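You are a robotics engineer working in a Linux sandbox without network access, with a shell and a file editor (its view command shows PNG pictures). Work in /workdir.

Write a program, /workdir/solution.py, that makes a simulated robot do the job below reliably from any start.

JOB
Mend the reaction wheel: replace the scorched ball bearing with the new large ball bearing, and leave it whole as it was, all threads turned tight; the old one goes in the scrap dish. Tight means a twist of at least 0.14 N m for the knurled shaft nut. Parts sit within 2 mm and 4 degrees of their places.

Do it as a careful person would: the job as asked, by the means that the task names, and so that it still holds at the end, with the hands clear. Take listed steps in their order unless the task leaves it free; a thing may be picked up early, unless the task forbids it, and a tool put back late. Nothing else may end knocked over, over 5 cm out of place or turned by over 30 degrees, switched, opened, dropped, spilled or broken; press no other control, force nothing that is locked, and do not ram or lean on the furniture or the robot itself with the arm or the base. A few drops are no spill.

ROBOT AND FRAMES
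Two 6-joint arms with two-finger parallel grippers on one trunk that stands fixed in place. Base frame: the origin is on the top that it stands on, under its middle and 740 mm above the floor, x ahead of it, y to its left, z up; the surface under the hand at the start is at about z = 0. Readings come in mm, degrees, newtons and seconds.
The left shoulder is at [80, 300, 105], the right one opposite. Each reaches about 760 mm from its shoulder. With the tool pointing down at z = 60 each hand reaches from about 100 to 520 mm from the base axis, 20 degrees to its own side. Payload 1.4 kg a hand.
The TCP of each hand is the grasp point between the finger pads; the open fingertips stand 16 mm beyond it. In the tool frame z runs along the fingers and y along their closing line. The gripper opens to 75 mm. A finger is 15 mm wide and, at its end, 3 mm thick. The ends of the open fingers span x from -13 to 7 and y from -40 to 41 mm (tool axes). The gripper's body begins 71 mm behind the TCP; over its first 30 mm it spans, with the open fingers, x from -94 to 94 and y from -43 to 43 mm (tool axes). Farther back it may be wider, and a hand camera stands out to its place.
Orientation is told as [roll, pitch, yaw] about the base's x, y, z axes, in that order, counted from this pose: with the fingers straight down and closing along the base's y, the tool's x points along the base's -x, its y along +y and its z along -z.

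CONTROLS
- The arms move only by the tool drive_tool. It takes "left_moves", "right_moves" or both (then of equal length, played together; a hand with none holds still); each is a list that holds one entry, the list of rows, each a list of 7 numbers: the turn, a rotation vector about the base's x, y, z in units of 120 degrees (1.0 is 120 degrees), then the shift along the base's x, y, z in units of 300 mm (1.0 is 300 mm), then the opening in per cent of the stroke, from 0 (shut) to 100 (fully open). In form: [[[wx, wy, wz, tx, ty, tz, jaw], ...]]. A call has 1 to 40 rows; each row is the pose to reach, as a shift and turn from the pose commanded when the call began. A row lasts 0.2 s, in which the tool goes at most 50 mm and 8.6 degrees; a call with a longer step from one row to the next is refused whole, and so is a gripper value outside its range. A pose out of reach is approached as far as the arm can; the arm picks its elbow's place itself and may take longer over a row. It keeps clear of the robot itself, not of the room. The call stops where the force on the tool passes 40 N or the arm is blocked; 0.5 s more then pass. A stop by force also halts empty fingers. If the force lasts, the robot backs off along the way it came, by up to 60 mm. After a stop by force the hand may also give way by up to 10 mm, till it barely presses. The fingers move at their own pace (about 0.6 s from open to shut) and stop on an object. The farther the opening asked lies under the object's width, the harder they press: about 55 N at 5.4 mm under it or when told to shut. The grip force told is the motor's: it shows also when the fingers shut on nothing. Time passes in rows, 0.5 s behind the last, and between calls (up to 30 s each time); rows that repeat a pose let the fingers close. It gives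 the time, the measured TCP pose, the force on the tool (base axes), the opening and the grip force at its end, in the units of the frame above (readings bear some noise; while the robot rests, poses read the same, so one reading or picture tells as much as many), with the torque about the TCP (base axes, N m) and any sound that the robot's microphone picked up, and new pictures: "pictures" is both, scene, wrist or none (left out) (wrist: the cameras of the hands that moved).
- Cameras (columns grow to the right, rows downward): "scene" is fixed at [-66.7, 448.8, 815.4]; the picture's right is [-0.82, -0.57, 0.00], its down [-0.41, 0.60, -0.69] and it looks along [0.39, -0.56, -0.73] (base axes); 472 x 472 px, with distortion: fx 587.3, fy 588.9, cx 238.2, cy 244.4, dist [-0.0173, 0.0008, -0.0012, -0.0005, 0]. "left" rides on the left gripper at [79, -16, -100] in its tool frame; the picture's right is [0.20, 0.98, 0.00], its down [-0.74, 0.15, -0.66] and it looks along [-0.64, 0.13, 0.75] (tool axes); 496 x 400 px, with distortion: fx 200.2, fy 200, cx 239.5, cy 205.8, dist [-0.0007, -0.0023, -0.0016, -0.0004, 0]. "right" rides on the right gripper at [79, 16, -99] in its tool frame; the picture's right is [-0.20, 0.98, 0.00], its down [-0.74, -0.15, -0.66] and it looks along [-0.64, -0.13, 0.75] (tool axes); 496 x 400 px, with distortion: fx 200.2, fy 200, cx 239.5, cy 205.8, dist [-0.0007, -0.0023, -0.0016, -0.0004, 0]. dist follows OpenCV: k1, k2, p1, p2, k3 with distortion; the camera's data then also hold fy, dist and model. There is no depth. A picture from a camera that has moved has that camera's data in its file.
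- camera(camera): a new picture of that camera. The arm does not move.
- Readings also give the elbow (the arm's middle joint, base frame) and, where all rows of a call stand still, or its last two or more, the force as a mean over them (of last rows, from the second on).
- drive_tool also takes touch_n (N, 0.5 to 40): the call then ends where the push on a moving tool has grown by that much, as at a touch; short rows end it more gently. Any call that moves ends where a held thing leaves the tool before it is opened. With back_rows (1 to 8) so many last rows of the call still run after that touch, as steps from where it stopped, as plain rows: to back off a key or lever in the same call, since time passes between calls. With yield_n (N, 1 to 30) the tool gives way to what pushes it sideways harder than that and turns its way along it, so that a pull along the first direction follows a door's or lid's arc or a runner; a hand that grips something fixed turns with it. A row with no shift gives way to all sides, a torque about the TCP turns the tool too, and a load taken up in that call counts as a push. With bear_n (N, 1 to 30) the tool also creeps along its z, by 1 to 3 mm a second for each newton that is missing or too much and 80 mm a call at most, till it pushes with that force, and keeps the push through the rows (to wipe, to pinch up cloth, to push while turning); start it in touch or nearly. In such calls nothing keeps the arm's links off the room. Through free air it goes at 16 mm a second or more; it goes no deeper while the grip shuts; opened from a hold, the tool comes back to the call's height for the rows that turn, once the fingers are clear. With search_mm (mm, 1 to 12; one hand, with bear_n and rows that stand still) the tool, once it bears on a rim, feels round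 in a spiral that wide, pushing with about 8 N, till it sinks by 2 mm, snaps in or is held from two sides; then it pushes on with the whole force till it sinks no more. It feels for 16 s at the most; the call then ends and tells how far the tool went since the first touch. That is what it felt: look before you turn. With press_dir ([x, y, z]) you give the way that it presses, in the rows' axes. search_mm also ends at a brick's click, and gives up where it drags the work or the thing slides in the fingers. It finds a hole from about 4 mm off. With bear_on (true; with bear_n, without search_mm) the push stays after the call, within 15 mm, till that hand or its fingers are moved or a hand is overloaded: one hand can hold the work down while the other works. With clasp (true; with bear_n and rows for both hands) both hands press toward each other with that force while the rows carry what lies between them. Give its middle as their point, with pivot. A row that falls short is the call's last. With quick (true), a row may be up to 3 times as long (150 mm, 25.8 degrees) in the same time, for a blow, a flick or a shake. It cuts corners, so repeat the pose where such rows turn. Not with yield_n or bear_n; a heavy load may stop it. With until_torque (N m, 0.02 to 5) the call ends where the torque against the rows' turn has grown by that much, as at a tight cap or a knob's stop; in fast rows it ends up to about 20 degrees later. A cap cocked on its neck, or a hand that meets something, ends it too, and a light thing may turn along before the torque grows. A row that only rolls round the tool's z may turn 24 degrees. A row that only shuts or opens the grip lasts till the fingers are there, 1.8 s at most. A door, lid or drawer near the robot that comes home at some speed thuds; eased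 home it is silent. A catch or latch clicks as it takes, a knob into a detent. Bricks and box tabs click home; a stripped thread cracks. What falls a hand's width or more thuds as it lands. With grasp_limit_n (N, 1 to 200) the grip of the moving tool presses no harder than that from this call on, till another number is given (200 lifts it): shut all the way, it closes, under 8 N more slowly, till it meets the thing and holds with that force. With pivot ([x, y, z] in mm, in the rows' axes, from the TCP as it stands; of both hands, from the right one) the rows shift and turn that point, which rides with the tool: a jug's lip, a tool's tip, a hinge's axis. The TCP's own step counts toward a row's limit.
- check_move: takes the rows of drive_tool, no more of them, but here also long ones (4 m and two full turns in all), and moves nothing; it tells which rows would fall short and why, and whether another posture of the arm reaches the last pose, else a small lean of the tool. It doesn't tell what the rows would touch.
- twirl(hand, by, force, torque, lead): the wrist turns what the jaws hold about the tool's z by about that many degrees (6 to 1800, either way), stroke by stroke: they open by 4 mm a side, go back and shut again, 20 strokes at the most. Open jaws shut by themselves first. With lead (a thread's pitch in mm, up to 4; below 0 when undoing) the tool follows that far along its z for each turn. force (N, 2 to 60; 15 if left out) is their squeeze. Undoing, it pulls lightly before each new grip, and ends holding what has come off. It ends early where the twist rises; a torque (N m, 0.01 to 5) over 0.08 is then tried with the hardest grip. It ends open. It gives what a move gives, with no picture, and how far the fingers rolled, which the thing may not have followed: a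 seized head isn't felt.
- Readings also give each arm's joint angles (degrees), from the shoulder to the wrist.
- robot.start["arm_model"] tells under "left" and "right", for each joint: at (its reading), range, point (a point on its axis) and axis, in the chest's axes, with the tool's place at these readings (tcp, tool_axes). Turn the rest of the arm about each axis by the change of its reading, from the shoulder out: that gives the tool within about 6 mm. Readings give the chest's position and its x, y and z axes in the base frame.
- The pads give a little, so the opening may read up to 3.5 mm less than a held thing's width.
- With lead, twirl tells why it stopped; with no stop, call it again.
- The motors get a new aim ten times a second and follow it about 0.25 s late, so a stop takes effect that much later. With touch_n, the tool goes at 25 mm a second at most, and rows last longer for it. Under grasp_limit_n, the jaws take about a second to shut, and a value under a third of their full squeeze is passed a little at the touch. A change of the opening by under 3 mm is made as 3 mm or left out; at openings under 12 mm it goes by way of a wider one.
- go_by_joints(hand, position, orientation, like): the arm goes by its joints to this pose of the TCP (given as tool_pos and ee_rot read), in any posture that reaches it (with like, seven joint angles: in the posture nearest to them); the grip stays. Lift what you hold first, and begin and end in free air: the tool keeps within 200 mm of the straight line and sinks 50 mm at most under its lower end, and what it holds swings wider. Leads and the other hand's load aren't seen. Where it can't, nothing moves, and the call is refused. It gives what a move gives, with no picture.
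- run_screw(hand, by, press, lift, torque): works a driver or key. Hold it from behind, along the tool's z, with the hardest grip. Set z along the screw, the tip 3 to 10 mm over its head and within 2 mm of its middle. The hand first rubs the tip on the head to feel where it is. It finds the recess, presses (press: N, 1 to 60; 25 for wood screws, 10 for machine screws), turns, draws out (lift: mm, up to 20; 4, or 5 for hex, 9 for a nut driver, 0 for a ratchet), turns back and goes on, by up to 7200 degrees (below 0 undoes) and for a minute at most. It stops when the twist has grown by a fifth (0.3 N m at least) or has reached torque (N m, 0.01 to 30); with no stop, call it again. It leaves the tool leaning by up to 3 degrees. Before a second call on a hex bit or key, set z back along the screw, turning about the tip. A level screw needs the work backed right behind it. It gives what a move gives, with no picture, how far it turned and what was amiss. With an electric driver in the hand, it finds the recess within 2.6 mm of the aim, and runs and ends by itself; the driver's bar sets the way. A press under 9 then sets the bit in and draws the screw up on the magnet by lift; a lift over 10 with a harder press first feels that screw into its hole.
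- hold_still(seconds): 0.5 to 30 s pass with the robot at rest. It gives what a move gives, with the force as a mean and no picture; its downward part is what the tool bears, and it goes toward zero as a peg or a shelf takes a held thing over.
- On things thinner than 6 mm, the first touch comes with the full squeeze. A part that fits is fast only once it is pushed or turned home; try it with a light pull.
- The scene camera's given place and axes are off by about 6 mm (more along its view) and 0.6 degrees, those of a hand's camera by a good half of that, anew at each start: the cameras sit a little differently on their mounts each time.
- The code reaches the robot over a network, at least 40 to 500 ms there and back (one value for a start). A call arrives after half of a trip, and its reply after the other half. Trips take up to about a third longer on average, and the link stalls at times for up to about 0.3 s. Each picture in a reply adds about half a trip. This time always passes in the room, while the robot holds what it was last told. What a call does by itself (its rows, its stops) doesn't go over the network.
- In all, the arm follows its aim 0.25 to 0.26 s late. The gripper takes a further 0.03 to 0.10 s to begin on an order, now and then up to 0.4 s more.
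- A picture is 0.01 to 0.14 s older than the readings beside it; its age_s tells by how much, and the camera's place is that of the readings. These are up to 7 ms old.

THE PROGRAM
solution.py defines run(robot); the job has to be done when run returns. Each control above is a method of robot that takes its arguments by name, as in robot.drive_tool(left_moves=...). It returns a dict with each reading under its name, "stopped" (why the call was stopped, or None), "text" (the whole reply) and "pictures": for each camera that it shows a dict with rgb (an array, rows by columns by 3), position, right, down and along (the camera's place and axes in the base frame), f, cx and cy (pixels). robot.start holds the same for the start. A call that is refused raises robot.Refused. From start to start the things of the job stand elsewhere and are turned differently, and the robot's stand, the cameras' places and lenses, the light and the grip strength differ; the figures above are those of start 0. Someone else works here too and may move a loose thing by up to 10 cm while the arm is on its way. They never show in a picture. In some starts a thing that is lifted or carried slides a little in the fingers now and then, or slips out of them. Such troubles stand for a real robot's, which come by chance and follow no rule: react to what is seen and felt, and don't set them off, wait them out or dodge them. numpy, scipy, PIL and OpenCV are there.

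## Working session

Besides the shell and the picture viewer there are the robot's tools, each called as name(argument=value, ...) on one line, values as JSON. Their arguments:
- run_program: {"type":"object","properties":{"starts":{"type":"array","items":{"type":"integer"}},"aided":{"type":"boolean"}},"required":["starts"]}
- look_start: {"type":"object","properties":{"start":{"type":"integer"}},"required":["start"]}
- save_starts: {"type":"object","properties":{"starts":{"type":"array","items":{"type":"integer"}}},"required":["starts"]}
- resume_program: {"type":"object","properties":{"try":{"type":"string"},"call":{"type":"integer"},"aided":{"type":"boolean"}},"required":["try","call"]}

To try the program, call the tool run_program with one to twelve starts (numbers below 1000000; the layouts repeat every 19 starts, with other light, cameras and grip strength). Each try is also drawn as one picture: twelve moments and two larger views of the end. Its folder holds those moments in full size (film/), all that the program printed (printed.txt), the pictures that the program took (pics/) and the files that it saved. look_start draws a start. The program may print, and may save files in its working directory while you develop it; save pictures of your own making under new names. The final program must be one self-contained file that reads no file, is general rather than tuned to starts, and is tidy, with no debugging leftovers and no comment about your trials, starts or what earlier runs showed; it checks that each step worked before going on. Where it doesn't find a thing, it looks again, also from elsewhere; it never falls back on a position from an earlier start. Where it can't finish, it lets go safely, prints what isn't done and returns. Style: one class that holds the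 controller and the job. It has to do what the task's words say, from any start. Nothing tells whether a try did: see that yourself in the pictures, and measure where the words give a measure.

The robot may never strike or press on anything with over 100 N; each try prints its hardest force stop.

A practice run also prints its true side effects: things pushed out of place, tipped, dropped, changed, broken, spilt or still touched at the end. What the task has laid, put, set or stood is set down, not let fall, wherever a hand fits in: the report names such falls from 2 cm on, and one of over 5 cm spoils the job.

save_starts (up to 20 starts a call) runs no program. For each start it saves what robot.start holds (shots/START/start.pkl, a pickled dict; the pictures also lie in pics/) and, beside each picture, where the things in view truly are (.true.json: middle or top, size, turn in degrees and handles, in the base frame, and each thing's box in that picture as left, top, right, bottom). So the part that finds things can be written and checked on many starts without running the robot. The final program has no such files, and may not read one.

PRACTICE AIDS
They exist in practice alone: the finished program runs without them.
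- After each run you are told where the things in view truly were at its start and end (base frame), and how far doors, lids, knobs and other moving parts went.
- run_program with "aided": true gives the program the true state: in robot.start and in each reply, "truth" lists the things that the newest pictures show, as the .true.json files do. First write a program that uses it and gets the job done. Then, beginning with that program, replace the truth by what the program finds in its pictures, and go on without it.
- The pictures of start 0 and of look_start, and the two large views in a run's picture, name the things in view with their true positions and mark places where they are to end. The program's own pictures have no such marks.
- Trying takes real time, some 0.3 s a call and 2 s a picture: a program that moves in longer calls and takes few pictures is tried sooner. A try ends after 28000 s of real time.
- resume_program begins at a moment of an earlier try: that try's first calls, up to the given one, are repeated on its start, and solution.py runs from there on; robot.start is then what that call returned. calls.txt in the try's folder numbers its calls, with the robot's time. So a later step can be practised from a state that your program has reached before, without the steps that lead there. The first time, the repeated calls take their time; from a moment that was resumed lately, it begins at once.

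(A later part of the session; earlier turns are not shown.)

```bash
cd /workdir; cat dev/p0_head.py dev/p1_arm.py
```

```text
"""Mend the reaction wheel: swap its scorched ball bearing for the new one.

Lengths are in mm, angles in degrees, forces in N. A pose is a 4 x 4 matrix in the base frame, and
a twist is a shift and a rotation vector about the pose's own origin, both along the base's axes.
"""
from copy import copy
from functools import partial
from itertools import product
from types import SimpleNamespace

import cv2
import numpy as np
from scipy import linalg, ndimage
from scipy.spatial.transform import Rotation

UP = np.array([0.0, 0.0, 1.0])
DOWN = np.diag([-1.0, 1.0, -1.0])

# Joints: spring rate in N mm per degree, the lag that friction causes, the gears' play each way.
STIFFNESS = np.array([1400.0, 1400.0, 1400.0, 175.0, 175.0, 87.0])
FRICTION = np.array([0.45, 0.7, 0.6, 0.3, 0.5, 0.65])
BACKLASH = np.array([0.15, 0, 0, 0, 0.1, 0.15])
SLACK = 1.5  # how much of the margin to its limits a joint may use once a move is planned

# Hand, in tool axes. A finger's y counts outward from its pad.
FINGER_EDGE = np.array([[-32.9, 0, -20], [-6.06, 0, 16], [7, 0, 16], [7, 2.72, 16],
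                        [7, 7.5, -11.2], [7, 23.7, -50]])
FINGER_SECTIONS = [(16, -6.1, 2.8), (-11.2, -26.4, 7.5), (-60, -63, 28)]  # z, least x, thickness
BODY = [(-94, 5), (-45, 45), (-190, -66)]
CAMERA_BODY = [(55, 105), (-38, 38), (-135, -76)]
CARRIAGE = [(-95, -70), (5, 36), (-70, -52)]  # at the root of each finger
PAD_MIDDLE = np.array([-1.0, 0.0, 10.0])
PICK_LEANS = range(-35, 36, 5)  # how far the hand may lean outward to pick a part up
PUT_LEANS = (-8, 42)  # and to put it down

# Weights on linear red, green and blue that bring a colour out.
LIGHT = np.array([1, 1, 1], np.float32) / 3
WARM = np.array([1, 0, -1], np.float32)
BLUE = -WARM
NOT_RED = np.array([-0.4, 0.7, 0.7], np.float32)


def warm_hue(low, high, least):
    """A test for colours between red (0) and yellow (1) that are at least that strong."""
    return lambda r, g, b: ((r - b > least) & (r > 1.8 * b)
                            & (g - b > low * (r - b)) & (g - b < high * (r - b)))


def is_blue(r, g, b):
    return (b - r > 0.04) & (b > 1.7 * r)


def is_dim(r, g, b):
    return g < 0.45


def is_dark_spot(r, g, b):
    surround = cv2.morphologyEx(g.copy(), cv2.MORPH_CLOSE, np.ones((21, 21), np.uint8))
    return g < np.minimum(0.45 * surround, 0.1)


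def part_model(profile, rings, slope=0.0, under=None, lip=None, **figures):
    return SimpleNamespace(profile=profile, radius=profile[0][1], top=profile[-1][0], rings=rings,
                           slope=slope, under=under, lip=lip, **figures)


def bearing_model(radius, rings, **figures):
    return part_model([(0, radius), (10, radius)], rings, under=rings, width=2 * radius, weight=0.4,
                      **figures)


# profile: (height, radius) from the foot up; seat: the foot's height in the wheel; gates: heights
# over the seat at which it is centred on its way down; snug: the height under which the wheel holds
# it; width: the diameter that is gripped; toe: the fingertips' height over the foot in a grip.
# rings: (height, radius, side) of round edges, side being 1 where the channel rises outward by at
# least step; slope: how steeply the face falls away at them; under: the rings that it shows when
# turned over; lip: the radius of an edge at the foot, of which only the near side shows.
PARTS = {
    'cover': part_model(
        [(0, 56.5), (34, 56.5), (68, 30), (86, 15)], [(68.8, 30.1, 1), (34.7, 56.5, -1)], slope=1.4,
        lip=56.5, seat=18, gates=(68, 12), snug=8, width=30, toe=70.5, weight=2.0,
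        colour=is_blue, channel=BLUE, step=0.012),
    'nut': part_model(
        [(0, 14), (14, 14)], [(14, 4.4, 1), (14, 14, 1)], under=[(14, 4.4, 1), (12, 14, 1)],
        lip=8.1, seat=65, gates=(13.5,), snug=7, width=28, toe=2.5, weight=0.5,
        colour=is_dark_spot, channel=LIGHT, step=0.02),
    'flywheel': part_model(
        [(0, 47), (14.5, 47), (37, 14)], [(14.5, 38, 1), (14.5, 46.95, -1)],
        seat=27, gates=(53,), snug=38, width=43, toe=14, weight=3.7,
        colour=warm_hue(0.35, 0.7, 0.05), channel=WARM, step=0.03),
    'small bearing': bearing_model(
        14, [(10.3, 8.6, 1), (10.3, 11.2, -1)], seat=54, gates=(26, 14), snug=10, toe=3,
        colour=is_blue, channel=BLUE, step=0.02),
    'old bearing': bearing_model(
        16, [(10.5, 8.9, -1), (10.5, 13, 1)], seat=26, gates=(), snug=38, toe=1,
        colour=warm_hue(0.15, 0.45, 0.015), channel=WARM, step=0.004),
    'new bearing': bearing_model(
        16, [(10.7, 8.9, 1), (10.7, 12.9, -1)], seat=26, gates=(54, 41), snug=38, toe=1,
        colour=warm_hue(0.09, 0.35, 0.25), channel=WARM, step=0.06),
}
# Ways in which a dropped part may lie: (tilt, count of directions), and heights on the jig.
TILTS = [(0, 1), (22, 6), (45, 10), (68, 12), (90, 14)]
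LEDGES = (8, 22, 40, 62)
DISH = SimpleNamespace(spans=[(-55, 55), (-40, 40), (0, 22)], top=22, floor=4,
                       colour=warm_hue(-0.15, 0.08, 0.07))
PLATE = np.array([[75.0, -80], [75, 80], [-75, 80], [-75, -80]])
LABEL = np.array([[-61.5, -60], [-72.3, -60], [-72.3, 60], [-61.5, 60]])
PLATE_TOP = 8.0
TRAY = [(8, 57), (24, 57), (36, 16), (76, 5)]
SHAFT_TIP = 75.0
PITCH = 1.25
ATTEMPTS = 7  # tries at each step
SETBACKS = (RuntimeError, LookupError, ValueError, cv2.error)
HOME = 2.0  # a part that is seen lower than this over its seat is home
TIGHT = 0.2  # N m at which a stroke ends; 0.14 is asked for
NUT_SQUEEZE = 42  # holds that twist, but lets the fingers slip before the thread is overloaded
STROKE = 110.0  # the hand rolls this far each way to turn the nut
# Places to look from: the hand's distance from its column, height and outward lean.
HIGH_STAND = (205, 200, 12)
SEARCH_STANDS = [(190, 135, -8), (260, 160, 6), (360, 160, 14), (450, 150, 22)]
SIDE_ROOM = (330, 250)  # how far a search may go out past a column: high up, and near the table
REST = (-48, 227, 185, 10)  # where the idle hand waits; its direction comes first
OTHER = {'left': 'right', 'right': 'left'}
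LEAFLET_GAP = 150.0  # nothing that is nearer behind the shaft is taken for the leaflet's print
WIDE_REACHES = (12, 8, 5, 3, 2, 1.5)  # pixels searched for edges while the arm's errors are unknown


def turn(vector):
    return cv2.Rodrigues(np.radians(np.asarray(vector, float)))[0]


def pose(position, rotation=np.eye(3)):
    result = np.eye(4)
    result[:3, :3], result[:3, 3] = rotation, position
    return result


def carry(frame, points):
    return np.asarray(points, float) @ frame[:3, :3].T + frame[:3, 3]


def nudge(frame, twist):
    return pose(frame[:3, 3] + twist[:3], turn(twist[3:]) @ frame[:3, :3])


def gap(goal, frame):
    """The twist that takes frame to goal."""
    spin = Rotation.from_matrix(goal[:3, :3] @ frame[:3, :3].T).as_rotvec(degrees=True)
    return np.r_[goal[:3, 3] - frame[:3, 3], spin]


def unit(vectors):
    return vectors / (np.linalg.norm(vectors, axis=-1, keepdims=True) + 1e-12)


def angle(first, second):
    return np.degrees(np.arctan2(np.linalg.norm(np.cross(first, second)), first @ second))


def tilt_to(start, end):
    """The least rotation that takes one direction to another."""
    return turn(unit(np.cross(start, end)) * angle(start, end))


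def about(point, rotation):
    return pose(point - rotation @ point, rotation)


def turned_over(name, frame):
    return frame @ about(UP * PARTS[name].top / 2, DOWN)


def leaning(lean):
    """The base's axes in tool axes while the hand leans outward, its camera's side down."""
    return turn([0, lean, 0]) @ DOWN


def circle(height, radius, count=64):
    angles = np.arange(count) * 2 * np.pi / count
    return np.c_[radius * np.cos(angles), radius * np.sin(angles), np.full(count, float(height))]


def solid(profile):
    return np.vstack([circle(height, radius) for height, radius in profile])


def box(spans):
    return np.array(np.meshgrid(*spans), float).reshape(3, -1).T


def ring(height, radius, side):
    """Points round a level edge, each with the edge's direction."""
    points = circle(height, radius, int(20 + radius))
    return np.c_[points, side * unit(np.cross(UP, points))]


def silhouette(points, eye):
    """Points along the outline of a convex body as the eye sees it, each with its direction."""
    ahead = unit(points.mean(axis=0) - eye)
    right = unit(np.cross(ahead, [0.3, 0.2, 1.0]))
    local = (points - eye) @ np.c_[right, np.cross(ahead, right), ahead]
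    flat = (local[:, :2] / local[:, 2:]).astype(np.float32)
    hull, edges = points[cv2.convexHull(flat, clockwise=True, returnPoints=False)[:, 0]], []
    for start, end in zip(hull, np.roll(hull, -1, axis=0)):
        count = int(np.linalg.norm(end - start) / 4) + 1
        shares = (np.arange(count)[:, None] + 0.5) / count
        edges.append(np.c_[start + shares * (end - start),
                           np.tile(unit(end - start), (count, 1))])
    return np.vstack(edges)


def stroke(start, end, count):
    """Points along a straight edge, each with the edge's direction."""
    start, end = np.asarray(start, float), np.asarray(end, float)
    points = start + np.linspace(0.1, 0.9, count)[:, None] * (end - start)
    return np.c_[points, np.tile(unit(end - start), (count, 1))]


class WheelMender:
    """One arm does the job. Its camera tells where the hand and the parts truly are.

    The other arm only helps when a dropped part has rolled out of the first one's reach.
    """

    def __init__(self, robot):
        self.robot = robot
        self.now = dict(robot.start)
        self.model = robot.start['arm_model']
        self.held = None
        self.blocked = False
        self.places = {}  # poses of the things on the table
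        self.lost_at = {}  # where missing things were last
        self.snags = []  # places where something unseen was in the way
        self.wall = []  # cylinders that stand in for the leaflet
        # The parts that are in the wheel, each with its height over its seat.
        self.stack = {name: 0.0 for name in PARTS if name != 'new bearing'}
        self.aims = {hand: self.read_pose(hand) for hand in OTHER}
        self.learn_arm('left')

    # ---------------------------------------------------------------- the arm's model

    def learn_arm(self, hand):
        self.hand, model = hand, self.model[hand]
        chest = pose(self.now['chest position'], np.transpose(self.now['chest axes']))
        self.moving = np.linalg.norm(model['axis'], axis=1) > 0.5
        self.home = np.array(model['at'])[self.moving]
        self.limits = np.array(model['range'])[self.moving] + [2.5, -2.5]
        self.points = carry(chest, model['point'])[self.moving]
        self.axes = unit(np.array(model['axis'])[self.moving] @ chest[:3, :3].T)
        tool_axes = Rotation.from_matrix(np.transpose(model['tool_axes'])).as_matrix()
        self.tool_home = chest @ pose(model['tcp'], tool_axes)
        self.column = self.points[0, :2]
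        self.inward = -np.sign(self.column[1])
        self.jaw = self.now[self.hand + '_width']
        self.bias, self.lag = np.zeros(6), FRICTION.copy()
        self.force = np.zeros(3)
        # Unknowns: joint zeros, the hand's twist on its flange, a local rest, the jig's x, y, yaw.
        self.error = np.zeros(21)
        self.doubt = np.diag(np.square([1, 1, 1, 2.5, 2.5, 2.5] + [0.7] * 3 + [0.4] * 3
                                       + [1] * 3 + [0.3] * 3 + [40, 40, 10]))
        self.mount = None
        self.q = np.array(self.now[self.hand + '_joint angles'])[self.moving]
        self.read_joints()
        self.q_seen = self.q

    def read_pose(self, hand):
        spin = Rotation.from_euler('xyz', self.now[hand + '_ee_rot'], degrees=True).as_matrix()
        return pose(self.now[hand + '_tool_pos'], spin @ DOWN)

    def read_joints(self):
        """The links' angles: the motors' (from the tool's finer reading) less the gears' play."""
        rough = np.array(self.now[self.hand + '_joint angles'])[self.moving]
        motors = self.solve(self.read_pose(self.hand), rough, self.chain)[0]
        self.q = np.clip(self.q, motors - BACKLASH, motors + BACKLASH)
        self.width = self.now[self.hand + '_width']

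    def chain(self, q):
        """The tool's pose as the motors tell it, and its twist per degree of each joint."""
        frame, points, axes = np.eye(4), [], []
        for axis, point, change in zip(self.axes, self.points, q - self.home):
            points.append(carry(frame, point))
            axes.append(frame[:3, :3] @ axis)
            frame = frame @ about(point, turn(axis * change))
        tool = frame @ self.tool_home
        return tool, np.c_[np.radians(np.cross(axes, tool[:3, 3] - points)), axes].T

    def true_chain(self, q):
        tool, jacobian = self.chain(q + self.error[:6])
        mount = self.error[6:12].reshape(2, 3) @ tool[:3, :3].T
        return nudge(tool, mount.ravel() + self.error[12:18]), jacobian

    @property
    def aim(self):
        return self.aims[self.hand]

    @property
    def tool(self):
        return self.true_chain(self.q)[0]

    @property
    def jig(self):
        return pose([*self.error[18:20], 0], turn(UP * self.error[20]))

    def solve(self, goal, q, chain=None, slack=0.0):
        """Joint angles for a pose, and whether the arm can take them."""
        weight = np.array([1, 1, 1, 3.5, 3.5, 3.5])
        for _ in range(30):
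            tool, jacobian = (chain or self.true_chain)(q)
            miss = gap(goal, tool) * weight
            if np.abs(miss).max() < 0.01:
                return q, bool(np.all(np.abs(q - np.clip(q, *self.limits.T)) <= slack))
            slope = jacobian * weight[:, None]
            step = np.linalg.solve(slope.T @ slope + 0.003 * np.eye(6), slope.T @ miss)
            q = q + step * min(1, 25 / np.abs(step).max())
        return q, False

    def bearing_of(self, point):
        """The direction of a point as seen from the arm's column."""
        return np.degrees(np.arctan2(point[1] - self.column[1], point[0] - self.column[0]))

    def around(self, direction, distance, height):
        return np.r_[self.column, height] + turn(UP * direction)[:, 0] * distance

    def joints_for(self, goal, slack=0.0):
        """Joint angles for a pose with the elbow up, or None if it is out of reach."""
        direction = self.bearing_of(goal[:3, 3])
        heading = turn(-UP * direction) @ goal[:3, 1]
        seed = np.array([self.home[0] + direction * self.axes[0, 2], 20, 95, 65, 90, 0])
        seed[5] = np.degrees(np.arctan2(-heading[0], heading[1]))
        q, good = self.solve(goal, seed, slack=slack)
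        return q if good else None

    # ---------------------------------------------------------------- moving

    def call(self, control, **arguments):
        try:
            reply = getattr(self.robot, control)(**arguments)
        except self.robot.Refused as error:
            raise RuntimeError('a call was refused: %s' % error) from error
        self.now.update({'pictures': {}, 'stopped': None, **reply})
        self.read_joints()
        return reply

    def moves(self, aims):
        twists = [gap(aim, self.aim) for aim in aims]
        rows = [[*(t[3:] / 120), *(t[:3] / 300), min(self.jaw / 0.75, 100.0)] for t in twists]
        return {self.hand + '_moves': [np.array(rows).tolist()]}

    def drive(self, aims, may_stop=False, **options):
        """Send commanded poses as rows; tell whether they all ran without a stop."""
        while aims:
            batch, aims = aims[:40], aims[40:]
            extra = dict(options, pictures='none') if aims else options
            reply = self.call('drive_tool', **self.moves(batch), **extra)
            trouble = reply['stopped'] or ', '.join(key for key in reply if 'out of reach' in key)
            self.aims[self.hand] = self.read_pose(self.hand) if trouble else batch[-1]
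            self.blocked = bool(reply['stopped'])
            if self.held and trouble:
                self.call('hold_still', seconds=0.5)
            if self.held and self.width < PARTS[self.held.name].width - 6:
                name = self.held.name
                self.lost_at[name], self.held = self.load_foot(), None
                raise RuntimeError('the %s slipped out of the fingers' % name)
            if trouble and not may_stop:
                raise RuntimeError('a move was cut short: %s' % trouble)
            if trouble:
                return False
        return True

    def between(self, start, end, share):
        """Joint angles part way along a straight path that bends only to pass the arm's column."""
        q = start + share * (end - start)
        ends = np.array([self.true_chain(angles)[0][:3, 3] for angles in (start, end)])
        point = ends[0] + share * (ends[1] - ends[0])
        least = min(*np.linalg.norm(ends[:, :2] - self.column, axis=1), 200)
        distance = max(np.linalg.norm(point[:2] - self.column), least)
        goal = pose(self.around(self.bearing_of(point), distance, point[2]),
                    self.true_chain(q)[0][:3, :3])
        exact, good = self.solve(goal, q, slack=SLACK)
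        return exact if good else q

    def is_free(self, goal):
        """Whether the arm can come down to a pose, and a little aside, clear of the robot."""
        end = self.joints_for(goal)
        if end is None:
            return False
        over = self.joints_for(self.raised(goal, max(110 - goal[2, 3], 0)), SLACK)
        aims = [self.chain(self.between(self.q, over, share))[0] for share in (0.3, 0.7, 1)]
        aims += [pose(shift) @ self.chain(end)[0] for shift in circle(0, 8, 5)]
        return 'would meet' not in self.call('check_move', **self.moves(aims))['text']

    def go(self, *goals, jaw=None, push=0.0, speed=200.0, spin=35.0, free=True, **options):
        """Take the hand through true poses, bearing what it holds and pushing upward by push.

        The command leads each joint by its friction and by what its spring gives under the load.
        After a move through free air, what is still missing corrects that lead.
        """
        path, lifts = [self.q], [self.force]
        force = UP * (push + (PARTS[self.held.name].weight if self.held else 0))
        for goal in goals:
            start, end = path[-1], self.solve(goal, path[-1], slack=SLACK)
            end = end[0] if end[1] else self.joints_for(goal, SLACK)
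            if end is None:
                raise RuntimeError('a place is out of reach')
            twist = gap(goal, self.true_chain(start)[0])
            swing = max(np.linalg.norm(twist[3:]), abs(end[5] - start[5]))
            seconds = 1.6 * max(np.linalg.norm(twist[:3]) / speed, swing / spin,
                                np.linalg.norm(force - lifts[-1]) / 30)
            count = max(int(np.ceil(seconds / 0.2)), 1)
            shares = (1 - np.cos(np.pi * np.arange(1, count + 1) / count)) / 2
            path += [self.between(start, end, share) for share in shares]
            lifts += [lifts[-1] + share * (force - lifts[-1]) for share in shares]

        def give(q, lift):
            return np.degrees(self.chain(q)[1][:3].T @ lift) / STIFFNESS

        lead = self.solve(self.aim, self.q, self.chain)[0] - self.q - give(self.q, self.force)
        side = np.clip((lead - self.bias) / self.lag, -1, 1)
        aims = []
        if jaw is not None and jaw != self.jaw:
            self.jaw, aims = jaw, [self.aim]
        for before, q, lift in zip(path, path[1:], lifts[1:]):
            side = np.clip(side + (q - before) / 0.05, -1, 1)
            angles = q + self.bias + side * self.lag + give(q, lift)
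            aim = self.chain(np.clip(angles, *(self.limits + [-2, 2]).T))[0]
            last = aims[-1] if aims else self.aim
            twist = gap(aim, last)
            longest = 3 if options.get('quick') else 1
            count = int(max(np.linalg.norm(twist[:3]) / 48, np.linalg.norm(twist[3:]) / 8.3)
                        / longest) + 1
            aims += [nudge(last, twist * k / count) for k in range(1, count + 1)]
        self.force, self.q = force, path[max(len(path) - 4, 0)]
        done = self.drive(aims, **options)
        if done and free:
            miss = np.clip(path[-1] - self.q, -0.6, 0.6) * (np.abs(side) > 0.99)
            self.bias += 0.45 * miss
            self.lag = np.clip(self.lag + 0.25 * side * miss, FRICTION / 2, FRICTION * 2)
        return done

    def set_jaw(self, width, **options):
        self.jaw = width
        return self.drive([self.aim], **options)
```

```bash
cd /workdir; cat dev/p2_eye.py
```

```text
    # ---------------------------------------------------------------- seeing

    def snap(self):
        """The newest picture of the hand's camera, in linear light with the table as white."""
        if self.hand not in self.now['pictures']:
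            self.call('camera', camera=self.hand)
        picture = self.now['pictures'].pop(self.hand)
        if self.mount is None:
            axes = np.transpose([picture['right'], picture['down'], picture['along']])
            self.mount = np.linalg.inv(self.read_pose(self.hand)) @ pose(
                picture['position'], Rotation.from_matrix(axes).as_matrix())
        image = (picture['rgb'].astype(np.float32) / 255) ** 2.2
        pixels = image[::4, ::4].reshape(-1, 3)
        light = pixels @ LIGHT
        white = np.median(pixels[light >= np.percentile(light, 75)], axis=0)
        return SimpleNamespace(
            image=image / white, q=self.q, width=self.width, held=self.held,
            matrix=np.array([[picture['f'], 0, picture['cx']],
                             [0, picture.get('fy', picture['f']), picture['cy']], [0, 0, 1]]),
            dist=np.array(picture.get('dist', np.zeros(5)), float))

    def orient(self, view):
        """Place a view's camera by the arm's model as it stands, and mask the hand in it."""
        view.tool = self.true_chain(view.q)[0]
        view.camera = view.tool @ self.mount
        view.eye = view.camera[:3, 3]
        view.blind = self.shade(view, [carry(view.tool, c) for c in self.hand_pieces(view.width)])
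        return view

    @staticmethod
    def hand_pieces(width):
        """Corners of convex pieces that make up the hand, in tool axes."""
        pieces = [box(BODY)]
        for side in (1, -1):
            sections = [box([(x, 7), (side * width / 2, side * (width / 2 + thick)), (z,)])
                        for z, x, thick in FINGER_SECTIONS]
            pieces += [np.vstack(pair) for pair in zip(sections, sections[1:])]
        return pieces

    @staticmethod
    def project(view, points):
        local = (np.asarray(points, float) - view.eye) @ view.camera[:3, :3]
        x, y = np.moveaxis(local[..., :2] / np.maximum(local[..., 2:], 1.0), -1, 0)
        k1, k2, p1, p2, k3 = view.dist
        r = np.minimum(x * x + y * y, 3.5)
        gain = 1 + r * (k1 + r * (k2 + r * k3))
        bent = np.stack([x * gain + 2 * p1 * x * y + p2 * (r + 2 * x * x),
                         y * gain + p1 * (r + 2 * y * y) + 2 * p2 * x * y], -1)
        return bent * np.diag(view.matrix)[:2] + view.matrix[:2, 2]

    @staticmethod
    def ground(view, pixels, height):
        """Where the rays through pixels meet a level plane; far away for those that rise."""
        flat = cv2.undistortPoints(np.reshape(pixels, (-1, 1, 2)).astype(float), view.matrix,
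                                   view.dist)[:, 0]
        rays = np.c_[flat, np.ones(len(flat))] @ view.camera[:3, :3].T
        return view.eye + rays * (height - view.eye[2]) / np.minimum(rays[:, 2:], -1e-3)

    def shade(self, view, pieces, margin=2):
        """A mask of what convex pieces cover in a view."""
        mask = np.zeros(view.image.shape[:2], np.uint8)
        for piece in pieces:
            corners = np.clip(self.project(view, piece), -3e4, 3e4).round().astype(np.int32)
            cv2.fillConvexPoly(mask, cv2.convexHull(corners), 1)
        return cv2.dilate(mask, np.ones((2 * margin + 1,) * 2, np.uint8))

    @staticmethod
    def sample(image, pixels, border=0.0, mode=cv2.INTER_LINEAR):
        grid = pixels.astype(np.float32).reshape(-1, pixels.shape[-2], 2)
        values = cv2.remap(image, grid, None, mode, borderValue=(border,) * 4)
        return values.reshape(pixels.shape[:-1] + image.shape[2:])

    def hides(self, mask, pixels):
        inner = np.pad(mask[4:-4, 4:-4], 4, constant_values=1)
        return self.sample(inner, pixels, 1, cv2.INTER_NEAREST) > 0

    def trace(self, view, frame, outline):
        """An outline's points in the base frame and in the picture, with its normals there."""
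        edges = outline(carry(np.linalg.inv(frame), view.eye))
        points = carry(frame, edges[:, :3])
        pixels = self.project(view, points)
        along = unit(self.project(view, carry(frame, edges[:, :3] + 0.2 * edges[:, 3:])) - pixels)
        return points, pixels, along[:, ::-1] * [-1, 1]

    def scan(self, view, frame, outline, plane, blind, shifts):
        """The one of these shifts that lays an outline on the strongest rising edges."""
        points, _, normals = self.trace(view, frame, outline)
        pixels = self.project(view, points + shifts[:, None])
        smooth = np.sqrt(np.maximum(cv2.GaussianBlur(plane, (0, 0), 0.8), 0) + 0.01)
        low, high = (self.sample(smooth, pixels + step * normals) for step in (-1.5, 1.5))
        scores = (np.clip(high - low, -0.1, 0.25) * ~self.hides(blind, pixels)).mean(axis=1)
        return nudge(frame, np.r_[shifts[scores.argmax()], 0, 0, 0]), scores.max()

    def fit(self, view, frame, doubt, outline, plane, blind, is_edge, reaches=(4, 2.5, 1.5, 1.5)):
        """Move a pose till its outline lies on the picture's edges; doubt is its covariance."""
        twist, prior = np.zeros(6), np.linalg.inv(doubt)
        for reach in reaches:
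            start = nudge(frame, twist)
            points, pixels, normals = self.trace(view, start, outline)
            steps = np.arange(-reach - 3, reach + 3.01, 0.5)
            across = pixels[:, None] + steps[:, None] * normals[:, None]
            along = (normals[:, ::-1] * [0.7, -0.7])[:, None]
            values = sum(self.sample(plane, across + k * along, mode=cv2.INTER_CUBIC)
                         for k in (-1, 0, 1)) / 3
            slope = ndimage.gaussian_filter1d(values, 1.5, axis=1, order=1)
            rows, peak = np.arange(len(points)), slope[:, 6:-6].argmax(axis=1) + 6
            a, b, c = (slope[rows, peak + k] for k in (-1, 0, 1))
            offset = steps[peak] + 0.25 * (a - c) / np.minimum(a - 2 * b + c, -1e-9)
            shown = ~self.hides(blind, pixels)
            good = shown & (b >= a) & (b >= c) & is_edge(values[rows, peak - 4],
                                                         values[rows, peak + 4])
            pull = np.stack([((self.project(view, points + 0.05 * axis) - pixels) * normals).sum(1)
                             for axis in np.eye(3)], -1) / 0.05
            jacobian = np.c_[pull, np.radians(np.cross(points - start[:3, 3], pull))][good]
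            offset, change = offset[good], np.zeros(6)
            for loose in (4, 2, 1, 1, 1):
                miss = offset - jacobian @ change
                weight = 1 / (0.3 ** 2 * (1 + (miss / (0.2 * reach * loose)) ** 2))
                known = jacobian.T @ (jacobian * weight[:, None]) + prior
                change = np.linalg.solve(known, jacobian.T @ (weight * offset) - prior @ twist)
            twist = twist + change
        count = int((np.abs(offset - jacobian @ change) < 0.5).sum())
        return SimpleNamespace(pose=nudge(frame, twist), doubt=np.linalg.inv(known), count=count,
                               share=count / max(shown.sum(), 1))

    def fit_fingers(self, view):
        """Find the camera's true place on the hand from the fingers' outlines."""
        edges = []
        for side in (1, -1):
            corners = (FINGER_EDGE + [0, view.width / 2, 0]) * [1, side, 1]
            corners[-1] = corners[-2] + 0.65 * (corners[-1] - corners[-2])
            for start, end, count in zip(corners, corners[1:], (12, 3, 2, 8, 8)):
                edges.append(stroke(start, end, count) * [1, 1, 1, -side, -side, -side])
        edges = np.vstack(edges)
        self.orient(view)
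        plane, blind = view.image @ LIGHT, np.zeros_like(view.blind)
        shifts = box([np.arange(-14, 14.1)] * 2 + [(-6, 0, 6)]) @ view.camera[:3, :3].T
        rough = self.scan(view, view.tool, lambda eye: edges, plane, blind, shifts)[0]
        found = self.fit(view, rough, np.diag([25.0] * 3 + [1e-4] * 3), lambda eye: edges, plane,
                         blind, lambda low, high: (low < 0.35 * high) & (high > 0.2))
        return carry(np.linalg.inv(view.tool), found.pose[:3, 3]), found.count

    @staticmethod
    def jig_outline(eye):
        edges = []
        for start, end in zip(PLATE, np.roll(PLATE, -1, axis=0)):
            faces_eye = (start + end) @ (eye[:2] - start) > 0
            height = 0 if faces_eye else PLATE_TOP
            edges += [stroke([*a, height], [*b, height], 20) for a, b in
                      ((start, start + 0.55 * (end - start)), (start + 0.45 * (end - start), end))]
        for start, end, count in zip(LABEL, np.roll(LABEL, -1, axis=0), (3, 30, 3, 30)):
            edges.append(stroke([*start, PLATE_TOP + 0.2], [*end, PLATE_TOP + 0.2], count))
        return np.vstack(edges)

    @staticmethod
    def part_outline(name, eye):
        """The round edges of a part that show to an eye at that place in the part's frame."""
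        part, edges = PARTS[name], []
        face = -1 if part.under and eye[2] < part.top / 2 else 1
        for height, radius, side in part.rings if face > 0 else part.under:
            points = ring(height if face > 0 else part.top - height, radius, side * face)
            normals = UP + part.slope * unit(points[:, :3] * [1, 1, 0])
            facing = ((eye - points[:, :3]) * normals).sum(axis=1)
            edges.append(points[facing >= min(facing.max(), 0)] if part.slope else points)
        if part.lip and (face < 0 or not part.under):
            points = ring(0, part.lip, -face)
            edges.append(points[((eye - points[:, :3]) * unit(points[:, :3])).sum(axis=1) > 35])
        return np.vstack(edges)

    def on_shaft(self, name, height=None):
        """A part's pose in the wheel: at a height over its seat, or where it is known to be."""
        height = self.stack[name] if height is None else height
        return self.jig @ pose(UP * (PARTS[name].seat + height))

    def behind_load(self, view):
        """A mask of what the hand and its load hide."""
        if not view.held:
            return view.blind
        load = carry(view.tool @ view.held.pose, solid(PARTS[view.held.name].profile))
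        return view.blind | self.shade(view, [load], 3)

    def fit_jig(self, view, reaches=(6, 3, 2, 1.5)):
        """Fit the jig's plate and label; also give the fit's slope along the unknowns."""
        self.orient(view)
        pieces = [carry(self.jig, solid(TRAY))]
        pieces += [carry(self.on_shaft(name), solid(PARTS[name].profile)) for name in self.stack]
        lever = np.eye(6)
        lever[:3, 3:] = np.radians(np.cross(np.eye(3), self.jig[:3, 3] - view.tool[:3, 3])).T
        hand = np.c_[self.true_chain(view.q)[1], np.kron(np.eye(2), view.tool[:3, :3]), np.eye(6)]
        slope = np.c_[-lever @ hand, np.eye(6)[:, [0, 1, 5]]]
        plane, blind = view.image @ LIGHT, self.behind_load(view) | self.shade(view, pieces, 3)
        # A wide search can take the label's edge for the plate's, so narrower ones compete with it.
        fits = [self.fit(view, self.jig, slope @ self.doubt @ slope.T, self.jig_outline, plane,
                         blind, lambda low, high: (low < 0.12 * high) & (high > 0.2), reaches[k:])
                for k in range(len(reaches) - 2)]
        return max(fits, key=lambda found: found.count), slope

    def register(self, view, reaches=(6, 3, 2, 1.5)):
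        """Correct the arm's model by the jig in a view; tell whether the jig was seen."""
        keep = np.ones(21)
        keep[12:18] = np.exp(-np.abs(view.q - self.q_seen).max() / 40)
        drift = (1 - keep[12] ** 2) * np.square([1] * 3 + [0.3] * 3)
        self.error *= keep
        self.doubt *= np.outer(keep, keep)
        self.doubt[12:18, 12:18] += np.diag(drift + np.square([0.3] * 3 + [0.1] * 3))
        self.q_seen = view.q
        found, slope = self.fit_jig(view, reaches)
        if found.count < 30 or found.share <= 0.45:
            return False
        before = slope @ self.doubt @ slope.T
        gain = self.doubt @ slope.T @ np.linalg.inv(before)
        seen = np.linalg.inv(view.tool) @ found.pose
        for _ in range(3):
            self.error += gain @ gap(self.true_chain(view.q)[0] @ seen, self.jig)
        self.doubt += gain @ (found.doubt - before) @ gain.T
        self.orient(view)
        return True

    def look(self):
        view = self.snap()
        self.register(view)
        return view

    def scan_part(self, view, name, frame, shifts):
        return self.scan(view, frame, partial(self.part_outline, name),
                         view.image @ PARTS[name].channel, view.blind, shifts)

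    def refit(self, view, name, frame, doubt):
        part = PARTS[name]
        found = self.fit(view, frame, doubt, partial(self.part_outline, name),
                         view.image @ part.channel, view.blind,
                         lambda low, high: high - low > part.step)
        found.good = found.count >= 14 and found.share > 0.35
        return found

    def fit_part(self, view, name, frame, spread, span=0):
        """Fit a part near a pose; spread: its doubt sideways, in height and in tilt."""
        if span:
            steps = np.arange(-span, span + 0.1, max(0.8, span / 25))
            frame = self.scan_part(view, name, frame, box([steps, steps, [0]]))[0]
        side, height, tilt = spread
        axes = linalg.block_diag(np.eye(3), frame[:3, :3])
        doubt = axes @ np.diag(np.square([side, side, height, tilt, tilt, 0.01])) @ axes.T
        return self.refit(view, name, frame, doubt)

    def nut_hole(self, view, frame):
        """The middle of the dark hole in the nut's top, taken to be at that pose's height."""
        edges, plane = ring(*PARTS['nut'].rings[0]), view.image @ LIGHT
        steps = np.arange(-4, 4.1, 0.5)
        frame = self.scan(view, frame, lambda eye: edges, plane, view.blind,
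                          box([steps, steps, [0]]))[0]
        found = self.fit(view, frame, np.diag(np.square([2, 2] + [0.01] * 4)), lambda eye: edges,
                         plane, view.blind, lambda low, high: low < 0.7 * high, (2, 1.5))
        return carry(found.pose, UP * PARTS['nut'].top) if found.count >= 12 else None

    def nut_height(self, view, guess):
        """The nut's height over its seat, or None if it is not seen on the shaft's axis."""
        hole = self.nut_hole(view, self.on_shaft('nut', guess))
        if hole is None:
            return None
        ray, aside = hole - view.eye, (hole - self.jig[:3, 3])[:2]
        back = aside @ ray[:2] / (ray[:2] @ ray[:2])
        return guess - back * ray[2] if np.linalg.norm(aside - back * ray[:2]) < 0.9 else None

    def shaft_height(self, view, name):
        """How far over its seat a view shows a part on the shaft, or None if it isn't there."""
        if name == 'nut':
            heights = [self.nut_height(view, guess) for guess in (2, 6)]
            return next((height for height in heights if height is not None), None)
        shifts = box([[0], [0], np.arange(-2, SHAFT_TIP - PARTS[name].seat, 0.8)])
        frame = self.scan_part(view, name, self.on_shaft(name, 0), shifts)[0]
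        found = self.fit_part(view, name, frame, (0.3, 2, 1.5))
        if not found.good or np.linalg.norm(found.pose[:2, 3] - self.jig[:2, 3]) > 4:
            return None
        rim = carry(found.pose, circle(*PARTS[name].profile[0]))[:, 2]
        return max(rim.mean(), rim.max() - 1.5) - PARTS[name].seat

    def blobs(self, view, colour, height):
        """The outlines of all patches of a colour, as points on a level plane."""
        mask = colour(*np.moveaxis(cv2.GaussianBlur(view.image, (0, 0), 0.6), -1, 0))
        mask = cv2.morphologyEx((mask & (view.blind == 0)).astype(np.uint8), cv2.MORPH_CLOSE,
                                np.ones((3, 3), np.uint8))
        for contour in cv2.findContours(mask, cv2.RETR_EXTERNAL, cv2.CHAIN_APPROX_NONE)[0]:
            if len(contour) >= 6:
                points = self.ground(view, contour, height)[:, :2]
                if np.linalg.norm(points - self.column, axis=1).max() < 780:
                    yield points.astype(np.float32)

    def patches(self, view, name):
        """The middles of patches that may be a part's face, at the height that this has upright."""
        (_, inner, _), (height, outer, _) = PARTS[name].rings
        for points in self.blobs(view, PARTS[name].colour, height):
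            middle, size = cv2.minEnclosingCircle(points)
            ray = np.r_[middle, height] - view.eye
            if (0.65 * inner < size < 2.4 * (inner if name == 'nut' else outer)
                    and ray @ view.camera[:3, 2] > 30 and np.linalg.norm(ray) < 480):
                yield np.r_[middle, height]

    def colours(self, view, frame, height, radius):
        """The colours round a circle on a part, as far as they show."""
        pixels = self.project(view, carry(frame, circle(height, radius, 24)))[None]
        return self.sample(view.image, pixels)[~self.hides(view.blind, pixels)]

    def looks_like(self, view, name, frame):
        """Whether the face between a part's rings has the looks that it should have."""
        part = PARTS[name]
        (high, inner, _), (low, outer, _) = part.rings
        if part.under and carry(np.linalg.inv(frame), view.eye)[2] < part.top / 2:
            high = low = part.top - high
        if name != 'nut':
            face = self.colours(view, frame, (high + low) / 2, (inner + outer) / 2)
            return len(face) > 8 and part.colour(*face.T).mean() > 0.4
        hole, face, rim = (self.colours(view, frame, high, radius) for radius in (2, 6.3, 10))
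        return (min(map(len, (hole, face, rim))) > 12 and hole.mean() < 0.4 * face.mean()
                and face.std() < 0.3 * face.mean() and np.ptp(rim.mean(axis=0)) < 0.3 * rim.mean())

    def shows_collar(self, view, frame):
        """Whether the nut's face in view has the dark crescent that its collar casts."""
        eye = carry(np.linalg.inv(frame), view.eye)
        rays = unit(circle(0, 1, 24))
        rays = rays[rays @ unit(eye * [1, 1, 0]) > 0.6]
        points = rays * np.arange(6.5, 11.6, 0.5)[:, None, None] + UP * 14 * (eye[2] > 7)
        light = self.sample(view.image @ LIGHT, self.project(view, carry(frame, points)))
        return np.median(light.min(axis=0) / (light[0] + 1e-3)) < 0.72

    def sightings(self, view, name):
        """Fits of a part in a view: as it lay before, and flat on the table at each patch."""
        starts = [self.places[name]] if name in self.places else []
        flat = turned_over(name, np.eye(4)) if starts and starts[0][2, 2] < 0 else np.eye(4)
        starts += [pose(middle * [1, 1, 0]) @ flat for middle in self.patches(view, name)
                   if not self.on_jig(middle, 0)]
        fits = [self.fit_part(view, name, start, (4, 2.5, 0.3), 7 + PARTS[name].rings[1][1] / 2)
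                for start in starts if (start[:3, 3] - view.eye) @ view.camera[:3, 2] > 30]
        return [found for found in fits if found.count >= 22 and found.share > 0.42
                and self.looks_like(view, name, found.pose)]

    def lies(self, name, eye, ray):
        """All poses in which a dropped part may show a face along a ray."""
        part = PARTS[name]
        height = part.rings[1][0]
        for tilt, count in TILTS if part.under else TILTS[:3]:
            for direction in np.arange(count) * 360 / count:
                axes = turn(turn(UP * direction)[:, 0] * tilt)
                level = height * axes[2, 2] + part.radius * np.sin(np.radians(tilt))
                for ledge in (0, *LEDGES) if angle(axes[:, 2], -ray) < 72 else ():
                    face = eye + ray * (ledge + level - eye[2]) / ray[2]
                    central = np.linalg.norm((face - self.jig[:3, 3])[:2]) < part.radius + 57
                    if (not self.on_jig(face, -10) if ledge == 0 else
                            self.on_jig(face, 10) if ledge == LEDGES[0] else central):
                        yield pose(face - height * axes[:, 2], axes)

    def guesses(self, view, name):
        """Fits of a part in a view, however it may lie; the best come first."""
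        steps = np.arange(-4, 4.1) * PARTS[name].radius / 15
        shifts, fits = box([steps, steps, [0]]) @ view.camera[:3, :3].T, []
        for middle in self.patches(view, name):
            tries = [self.scan_part(view, name, frame, shifts)
                     for frame in self.lies(name, view.eye, middle - view.eye)
                     if not self.on_leaflet(frame[:3, 3])]
            for frame, _ in sorted(tries, key=lambda pair: -pair[1])[:4]:
                found = self.fit_part(view, name, frame, (5, 6, 10))
                if name == 'nut' and self.shows_collar(view, found.pose):
                    found = self.fit_part(view, name, turned_over(name, found.pose), (5, 6, 10))
                if found.count >= 20 and found.good and self.looks_like(view, name, found.pose):
                    fits.append(found)
        return sorted(fits, key=lambda found: -found.count)

    def agreed_pose(self, views, name):
        """The pose of a part that fits several views best, or None if none fits two of them."""
        options = []
        for found in (found for view in views for found in self.guesses(view, name)[:6]):
            counts = []
            for view in views * 2:
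                found = self.refit(view, name, found.pose, found.doubt + 0.3 * np.eye(6))
                counts.append(found.count * (found.good
                                             and self.looks_like(view, name, found.pose)))
            if np.count_nonzero(counts[len(views):]) >= 2:
                options.append((sum(counts[len(views):]), found.pose))
        return max(options, key=lambda option: option[0], default=(0, None))[1]

    def on_jig(self, point, margin):
        local = carry(np.linalg.inv(self.jig), [*point[:2], 0])[:2]
        return bool(np.all(np.abs(local) < PLATE.max(axis=0) + margin))

    def on_leaflet(self, point):
        return point[0] > self.jig[0, 3] + LEAFLET_GAP and any(
            x < point[0] and abs(y - point[1]) < radius for x, y, radius, _ in self.wall)

    def see_dish(self, view):
        """The scrap dish's pose as fitted in a view, or None."""
        def outline(eye):
            return silhouette(box(DISH.spans), eye)

        plane, blind, fits = view.image @ NOT_RED, self.behind_load(view), []
        steps = np.arange(-24, 24.1, 3)
        for points in self.blobs(view, DISH.colour, DISH.top / 2):
            middle, sides, _ = cv2.minAreaRect(points)
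            if 50 < max(sides) < 220:
                rough = max((self.scan(view, pose([*middle, 0], turn(UP * yaw)), outline, plane,
                                       blind, box([steps, steps, [0]]))
                             for yaw in range(0, 180, 8)), key=lambda pair: pair[1])[0]
                fits.append(self.fit(view, rough, np.diag(np.square([6, 6, 2.5, 0.3, 0.3, 6])),
                                     outline, plane, blind, lambda low, high: low < 0.6 * high,
                                     WIDE_REACHES))
        return max((found for found in fits if found.count >= 30 and found.share > 0.35),
                   key=lambda found: found.count, default=None)

    def find_jig(self, view, known):
        """Look for the jig at any turn: round its known place, or else under the blue cover."""
        self.orient(view)
        cover, best = PARTS['cover'], (45, None)
        plane = view.image @ LIGHT
        steps = np.arange(-24, 24.1, 3)
        if known is None:
            patches = self.blobs(view, is_blue, cover.seat + cover.rings[-1][0])
            middles = [middle for middle, size in map(cv2.minEnclosingCircle, patches)
                       if 40 < size < 95]
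        else:
            middles = (known + circle(0, 30, 4))[:, :2]
        for middle in middles:
            tries = [self.scan(view, pose([*middle, 0], turn(UP * yaw)), self.jig_outline, plane,
                               view.blind, box([steps, steps, [0]])) for yaw in range(-180, 180, 5)]
            for frame, _ in sorted(tries, key=lambda pair: -pair[1])[:6]:
                self.error[18:] = [*frame[:2, 3], gap(frame, np.eye(4))[5]]
                count = self.fit_jig(view, WIDE_REACHES)[0].count
                if count > best[0]:
                    best = (count, self.error[18:].copy())
        return best

    def clear_table(self, views):
        """A grid of table points, and how far each is from all that isn't plain, bare table."""
        grid = box([np.arange(0, 700, 5), np.arange(-750, 750, 5), [0]])
        clear = np.zeros(len(grid), bool)
        for view in views:
            light = np.log(cv2.GaussianBlur(view.image @ LIGHT, (0, 0), 1) + 0.01)
            rough = cv2.morphologyEx(light, cv2.MORPH_GRADIENT, np.ones((3, 3), np.uint8))
            tint = np.ptp(cv2.blur(view.image, (3, 3)), axis=2)
            taken = (light < np.log(0.4)) | (rough > 0.1) | (tint > 0.16) | (view.blind > 0)
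            pixels = self.project(view, grid).reshape(300, -1, 2)
            clear |= (~self.hides(taken.astype(np.uint8), pixels).ravel()
                      & (np.linalg.norm(grid - view.eye, axis=1) < 600))
        room = ndimage.distance_transform_edt(np.pad(clear.reshape(300, -1), 1))[1:-1, 1:-1]
        return grid, 5 * room.ravel()
```

```bash
cd /workdir; cat dev/p3_hand.py
```

```text
    # ---------------------------------------------------------------- reaching and carrying

    @staticmethod
    def grip_of(name, lean=0.0):
        """An upright part's pose in tool axes when it is gripped with the hand leaning outward."""
        axes = leaning(lean)
        toe = ((PAD_MIDDLE - FINGER_EDGE[1:3]) @ axes[:, 2]).max()
        return pose(PAD_MIDDLE - axes[:, 2] * (PARTS[name].toe + toe), axes)

    @staticmethod
    def lean_in(grip):
        """The outward lean of the hand that stands a gripped part upright."""
        return np.degrees(np.arctan2(-grip[0, 2], -grip[2, 2]))

    def stance(self):
        """A grip whose foot is under the held part when that is as upright as it can be put."""
        part, grip = PARTS[self.held.name], self.held.pose
        lean = np.clip(self.lean_in(grip), *PUT_LEANS)
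        axes = turn([0, lean - self.lean_in(grip), 0]) @ grip[:3, :3]
        middle = carry(grip, UP * part.top / 2)
        points = np.vstack([carry(grip, solid(part.profile)), *self.hand_pieces(self.width)[1:]])
        return pose(middle + axes[:, 2] * ((points - middle) @ axes[:, 2]).min(), axes)

    def hand_for(self, foot, grip, yaw=0.0):
        """The hand's pose that stands a gripped part upright at foot."""
        axes = turn(UP * (self.bearing_of(foot) + yaw)) @ DOWN
        axes = tilt_to(axes @ grip[:3, 2], UP) @ axes
        return pose(foot - axes @ grip[:3, 3], axes)

    def eased(self, goal, pivot, leeway=0):
        """A pose of the hand, tipped about a point and shifted outward as far as the arm needs."""
        outward, sideways, _ = turn(UP * self.bearing_of(pivot)).T
        for shift, tip in sorted(product(range(0, leeway + 1, 20), range(0, 66, 2)), key=sum):
            tipped = pose(outward * shift) @ about(pivot, turn(-sideways * tip)) @ goal
            if self.joints_for(tipped) is not None:
                return tipped
        raise LookupError('a place is out of reach')

    def reach(self, foot, grip, yaw=0.0):
        return self.eased(self.hand_for(foot, grip, yaw), foot)

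    def raised(self, goal, height):
        goal = pose(UP * height) @ goal
        pivot = carry(goal, self.held.pose[:3, 3] if self.held else [0, 0, 0])
        return self.eased(goal, pivot, 80)

    def yaw_of(self, grip):
        """How far the hand is rolled from facing away from the arm's column."""
        heading = turn(-UP * self.bearing_of(carry(self.tool, grip[:3, 3]))) @ self.tool[:3, 1]
        return np.degrees(np.arctan2(-heading[0], heading[1]))

    def obstacles(self, skip=None):
        """Upright cylinders (x, y, radius, top) round all that the hand has to keep off."""
        mast = self.now['chest position'][:2]
        cylinders = [(*mast, 48, 85), (*mast, 28, 900), (*self.column, 62, 900),
                     (self.column[0], -self.column[1], 62, 900), *self.wall]
        cylinders += [(*self.jig[:2, 3], radius, height) for height, radius in TRAY]
        cylinders += [(*carry(self.jig, [*corner * 0.6, 0])[:2], 46, 12) for corner in PLATE]
        cylinders += [(*snag[:2], 50, 95) for snag in self.snags]
        stands = {**self.places, **{name: self.on_shaft(name) for name in self.stack}}
        stands.pop(skip, None)
        for name, frame in stands.items():
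            if name == 'dish':
                cylinders += [(*carry(frame, [x, y, 0])[:2], 25, DISH.top)
                              for x in (-35, 0, 35) for y in (-20, 20)]
                continue
            for height, radius in PARTS[name].profile:
                rim = carry(frame, circle(height, radius, 8))
                cylinders.append((*rim.mean(axis=0)[:2], radius, rim[:, 2].max()))
        return np.array(cylinders)

    def hand_points(self, width):
        """Points all over the hand and its load, in tool axes."""
        pieces = self.hand_pieces(width) + [box(CAMERA_BODY)]
        pieces += [(box(CARRIAGE) + [0, width / 2, 0]) * [1, side, 1] for side in (1, -1)]
        points = [(piece[:, None] + share * (piece - piece[:, None])).reshape(-1, 3)
                  for piece in pieces for share in (0.25, 0.5)]
        if self.held:
            points.append(carry(self.held.pose, solid(PARTS[self.held.name].profile[:2])[::4]))
        return np.unique(np.vstack(points).round(1), axis=0)

    @staticmethod
    def clearances(goal, points, obstacles):
        """How far points in tool axes stay from each of the obstacles."""
        points = carry(goal, points)
        aside = np.linalg.norm(points[:, None, :2] - obstacles[:, :2], axis=2) - obstacles[:, 2]
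        return np.maximum(aside, points[:, 2:] - obstacles[:, 3]).min(axis=0)

    def route(self, goal):
        """Poses up, across and down to a goal. A load is kept as low as is safe."""
        move, points = gap(goal, self.tool), self.hand_points(max(self.jaw, self.width))
        if np.linalg.norm(move[:2]) < 12 and np.linalg.norm(move[3:]) < 15:
            return [goal]
        obstacles, options = self.obstacles(), []
        obstacles = obstacles[obstacles[:, 3] < 500]
        for level in (46 if self.held else 96) + np.arange(0, 73, 12):
            lifts = [level - carry(end, points)[:, 2].min() for end in (self.tool, goal)]
            start = self.raised(self.tool, lifts[0]) if lifts[0] > 3 else self.tool
            end = self.raised(goal, lifts[1]) if lifts[1] > 0 else goal
            ends = (self.solve(start, self.q)[0], self.joints_for(end, SLACK))
            room = min(self.clearances(self.true_chain(self.between(*ends, share))[0], points,
                                       obstacles).min() for share in np.linspace(0.08, 0.92, 12))
            options.append((room - level / 12,
                            [start] * int(lifts[0] > 3) + [end] + [goal] * int(lifts[1] > 0)))
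            if room > 9:
                return options[-1][1]
        return max(options, key=lambda option: option[0])[1]

    def travel(self, foot, grip, yaw=0.0):
        self.go(*self.route(self.reach(foot, grip, yaw)), pictures='wrist')

    def rise(self, height):
        """Go straight up, leaning outward where the arm needs that."""
        self.go(self.raised(self.tool, height), speed=100, free=False, pictures='wrist')

    def align(self, goal_in, side, height=None, tries=4):
        """Look and correct until the hand is at the pose that goal_in reads from the view."""
        for attempt in range(tries + 1):
            goal = goal_in(self.look())
            miss = gap(goal, self.tool)
            worst = max(np.linalg.norm(miss[:2]) / side, abs(miss[2]) / (height or 1.2 * side),
                        np.linalg.norm(miss[3:5]) / max(side, 1.2))
            if worst < 1 + 0.2 * attempt or attempt == tries:
                return
            self.go(goal, pictures='wrist')

    def grasp(self, name, frame, squeeze=200):
        """Shut the fingers on a part that stands at frame."""
        self.set_jaw(0, grasp_limit_n=squeeze)
        if not -4 < self.width - PARTS[name].width < 1.5:
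            raise RuntimeError('the %s could not be gripped' % name)
        self.held = SimpleNamespace(name=name, pose=np.linalg.inv(self.tool) @ frame)

    def release(self, spare=12):
        name, self.held = self.held.name, None
        self.set_jaw(PARTS[name].width + spare)

    def load_foot(self):
        return carry(self.tool, self.held.pose[:3, 3])

    def gauge(self, view, spread=(1.5, 1.5, 1.5)):
        """Measure how the held part sits, also if it has slid or swung between the pads."""
        name, frame = self.held.name, view.tool @ self.held.pose
        steps = np.arange(-10, 10.1)
        shifts = box([steps, [0], steps + 3]) @ view.tool[:3, :3].T
        swings = [about(PAD_MIDDLE, turn([0, swing, 0])) for swing in range(-24, 25, 6)]
        slid = max((self.scan_part(view, name, view.tool @ swing @ self.held.pose, shifts)
                    for swing in swings), key=lambda pair: pair[1])[0]
        found = self.fit_part(view, name, frame, spread, 4)
        other = self.fit_part(view, name, slid, (2, 2, 4))
        if other.count > 1.3 * found.count + 3:
            found = other
        if found.good:
            self.held.pose = np.linalg.inv(view.tool) @ found.pose
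```

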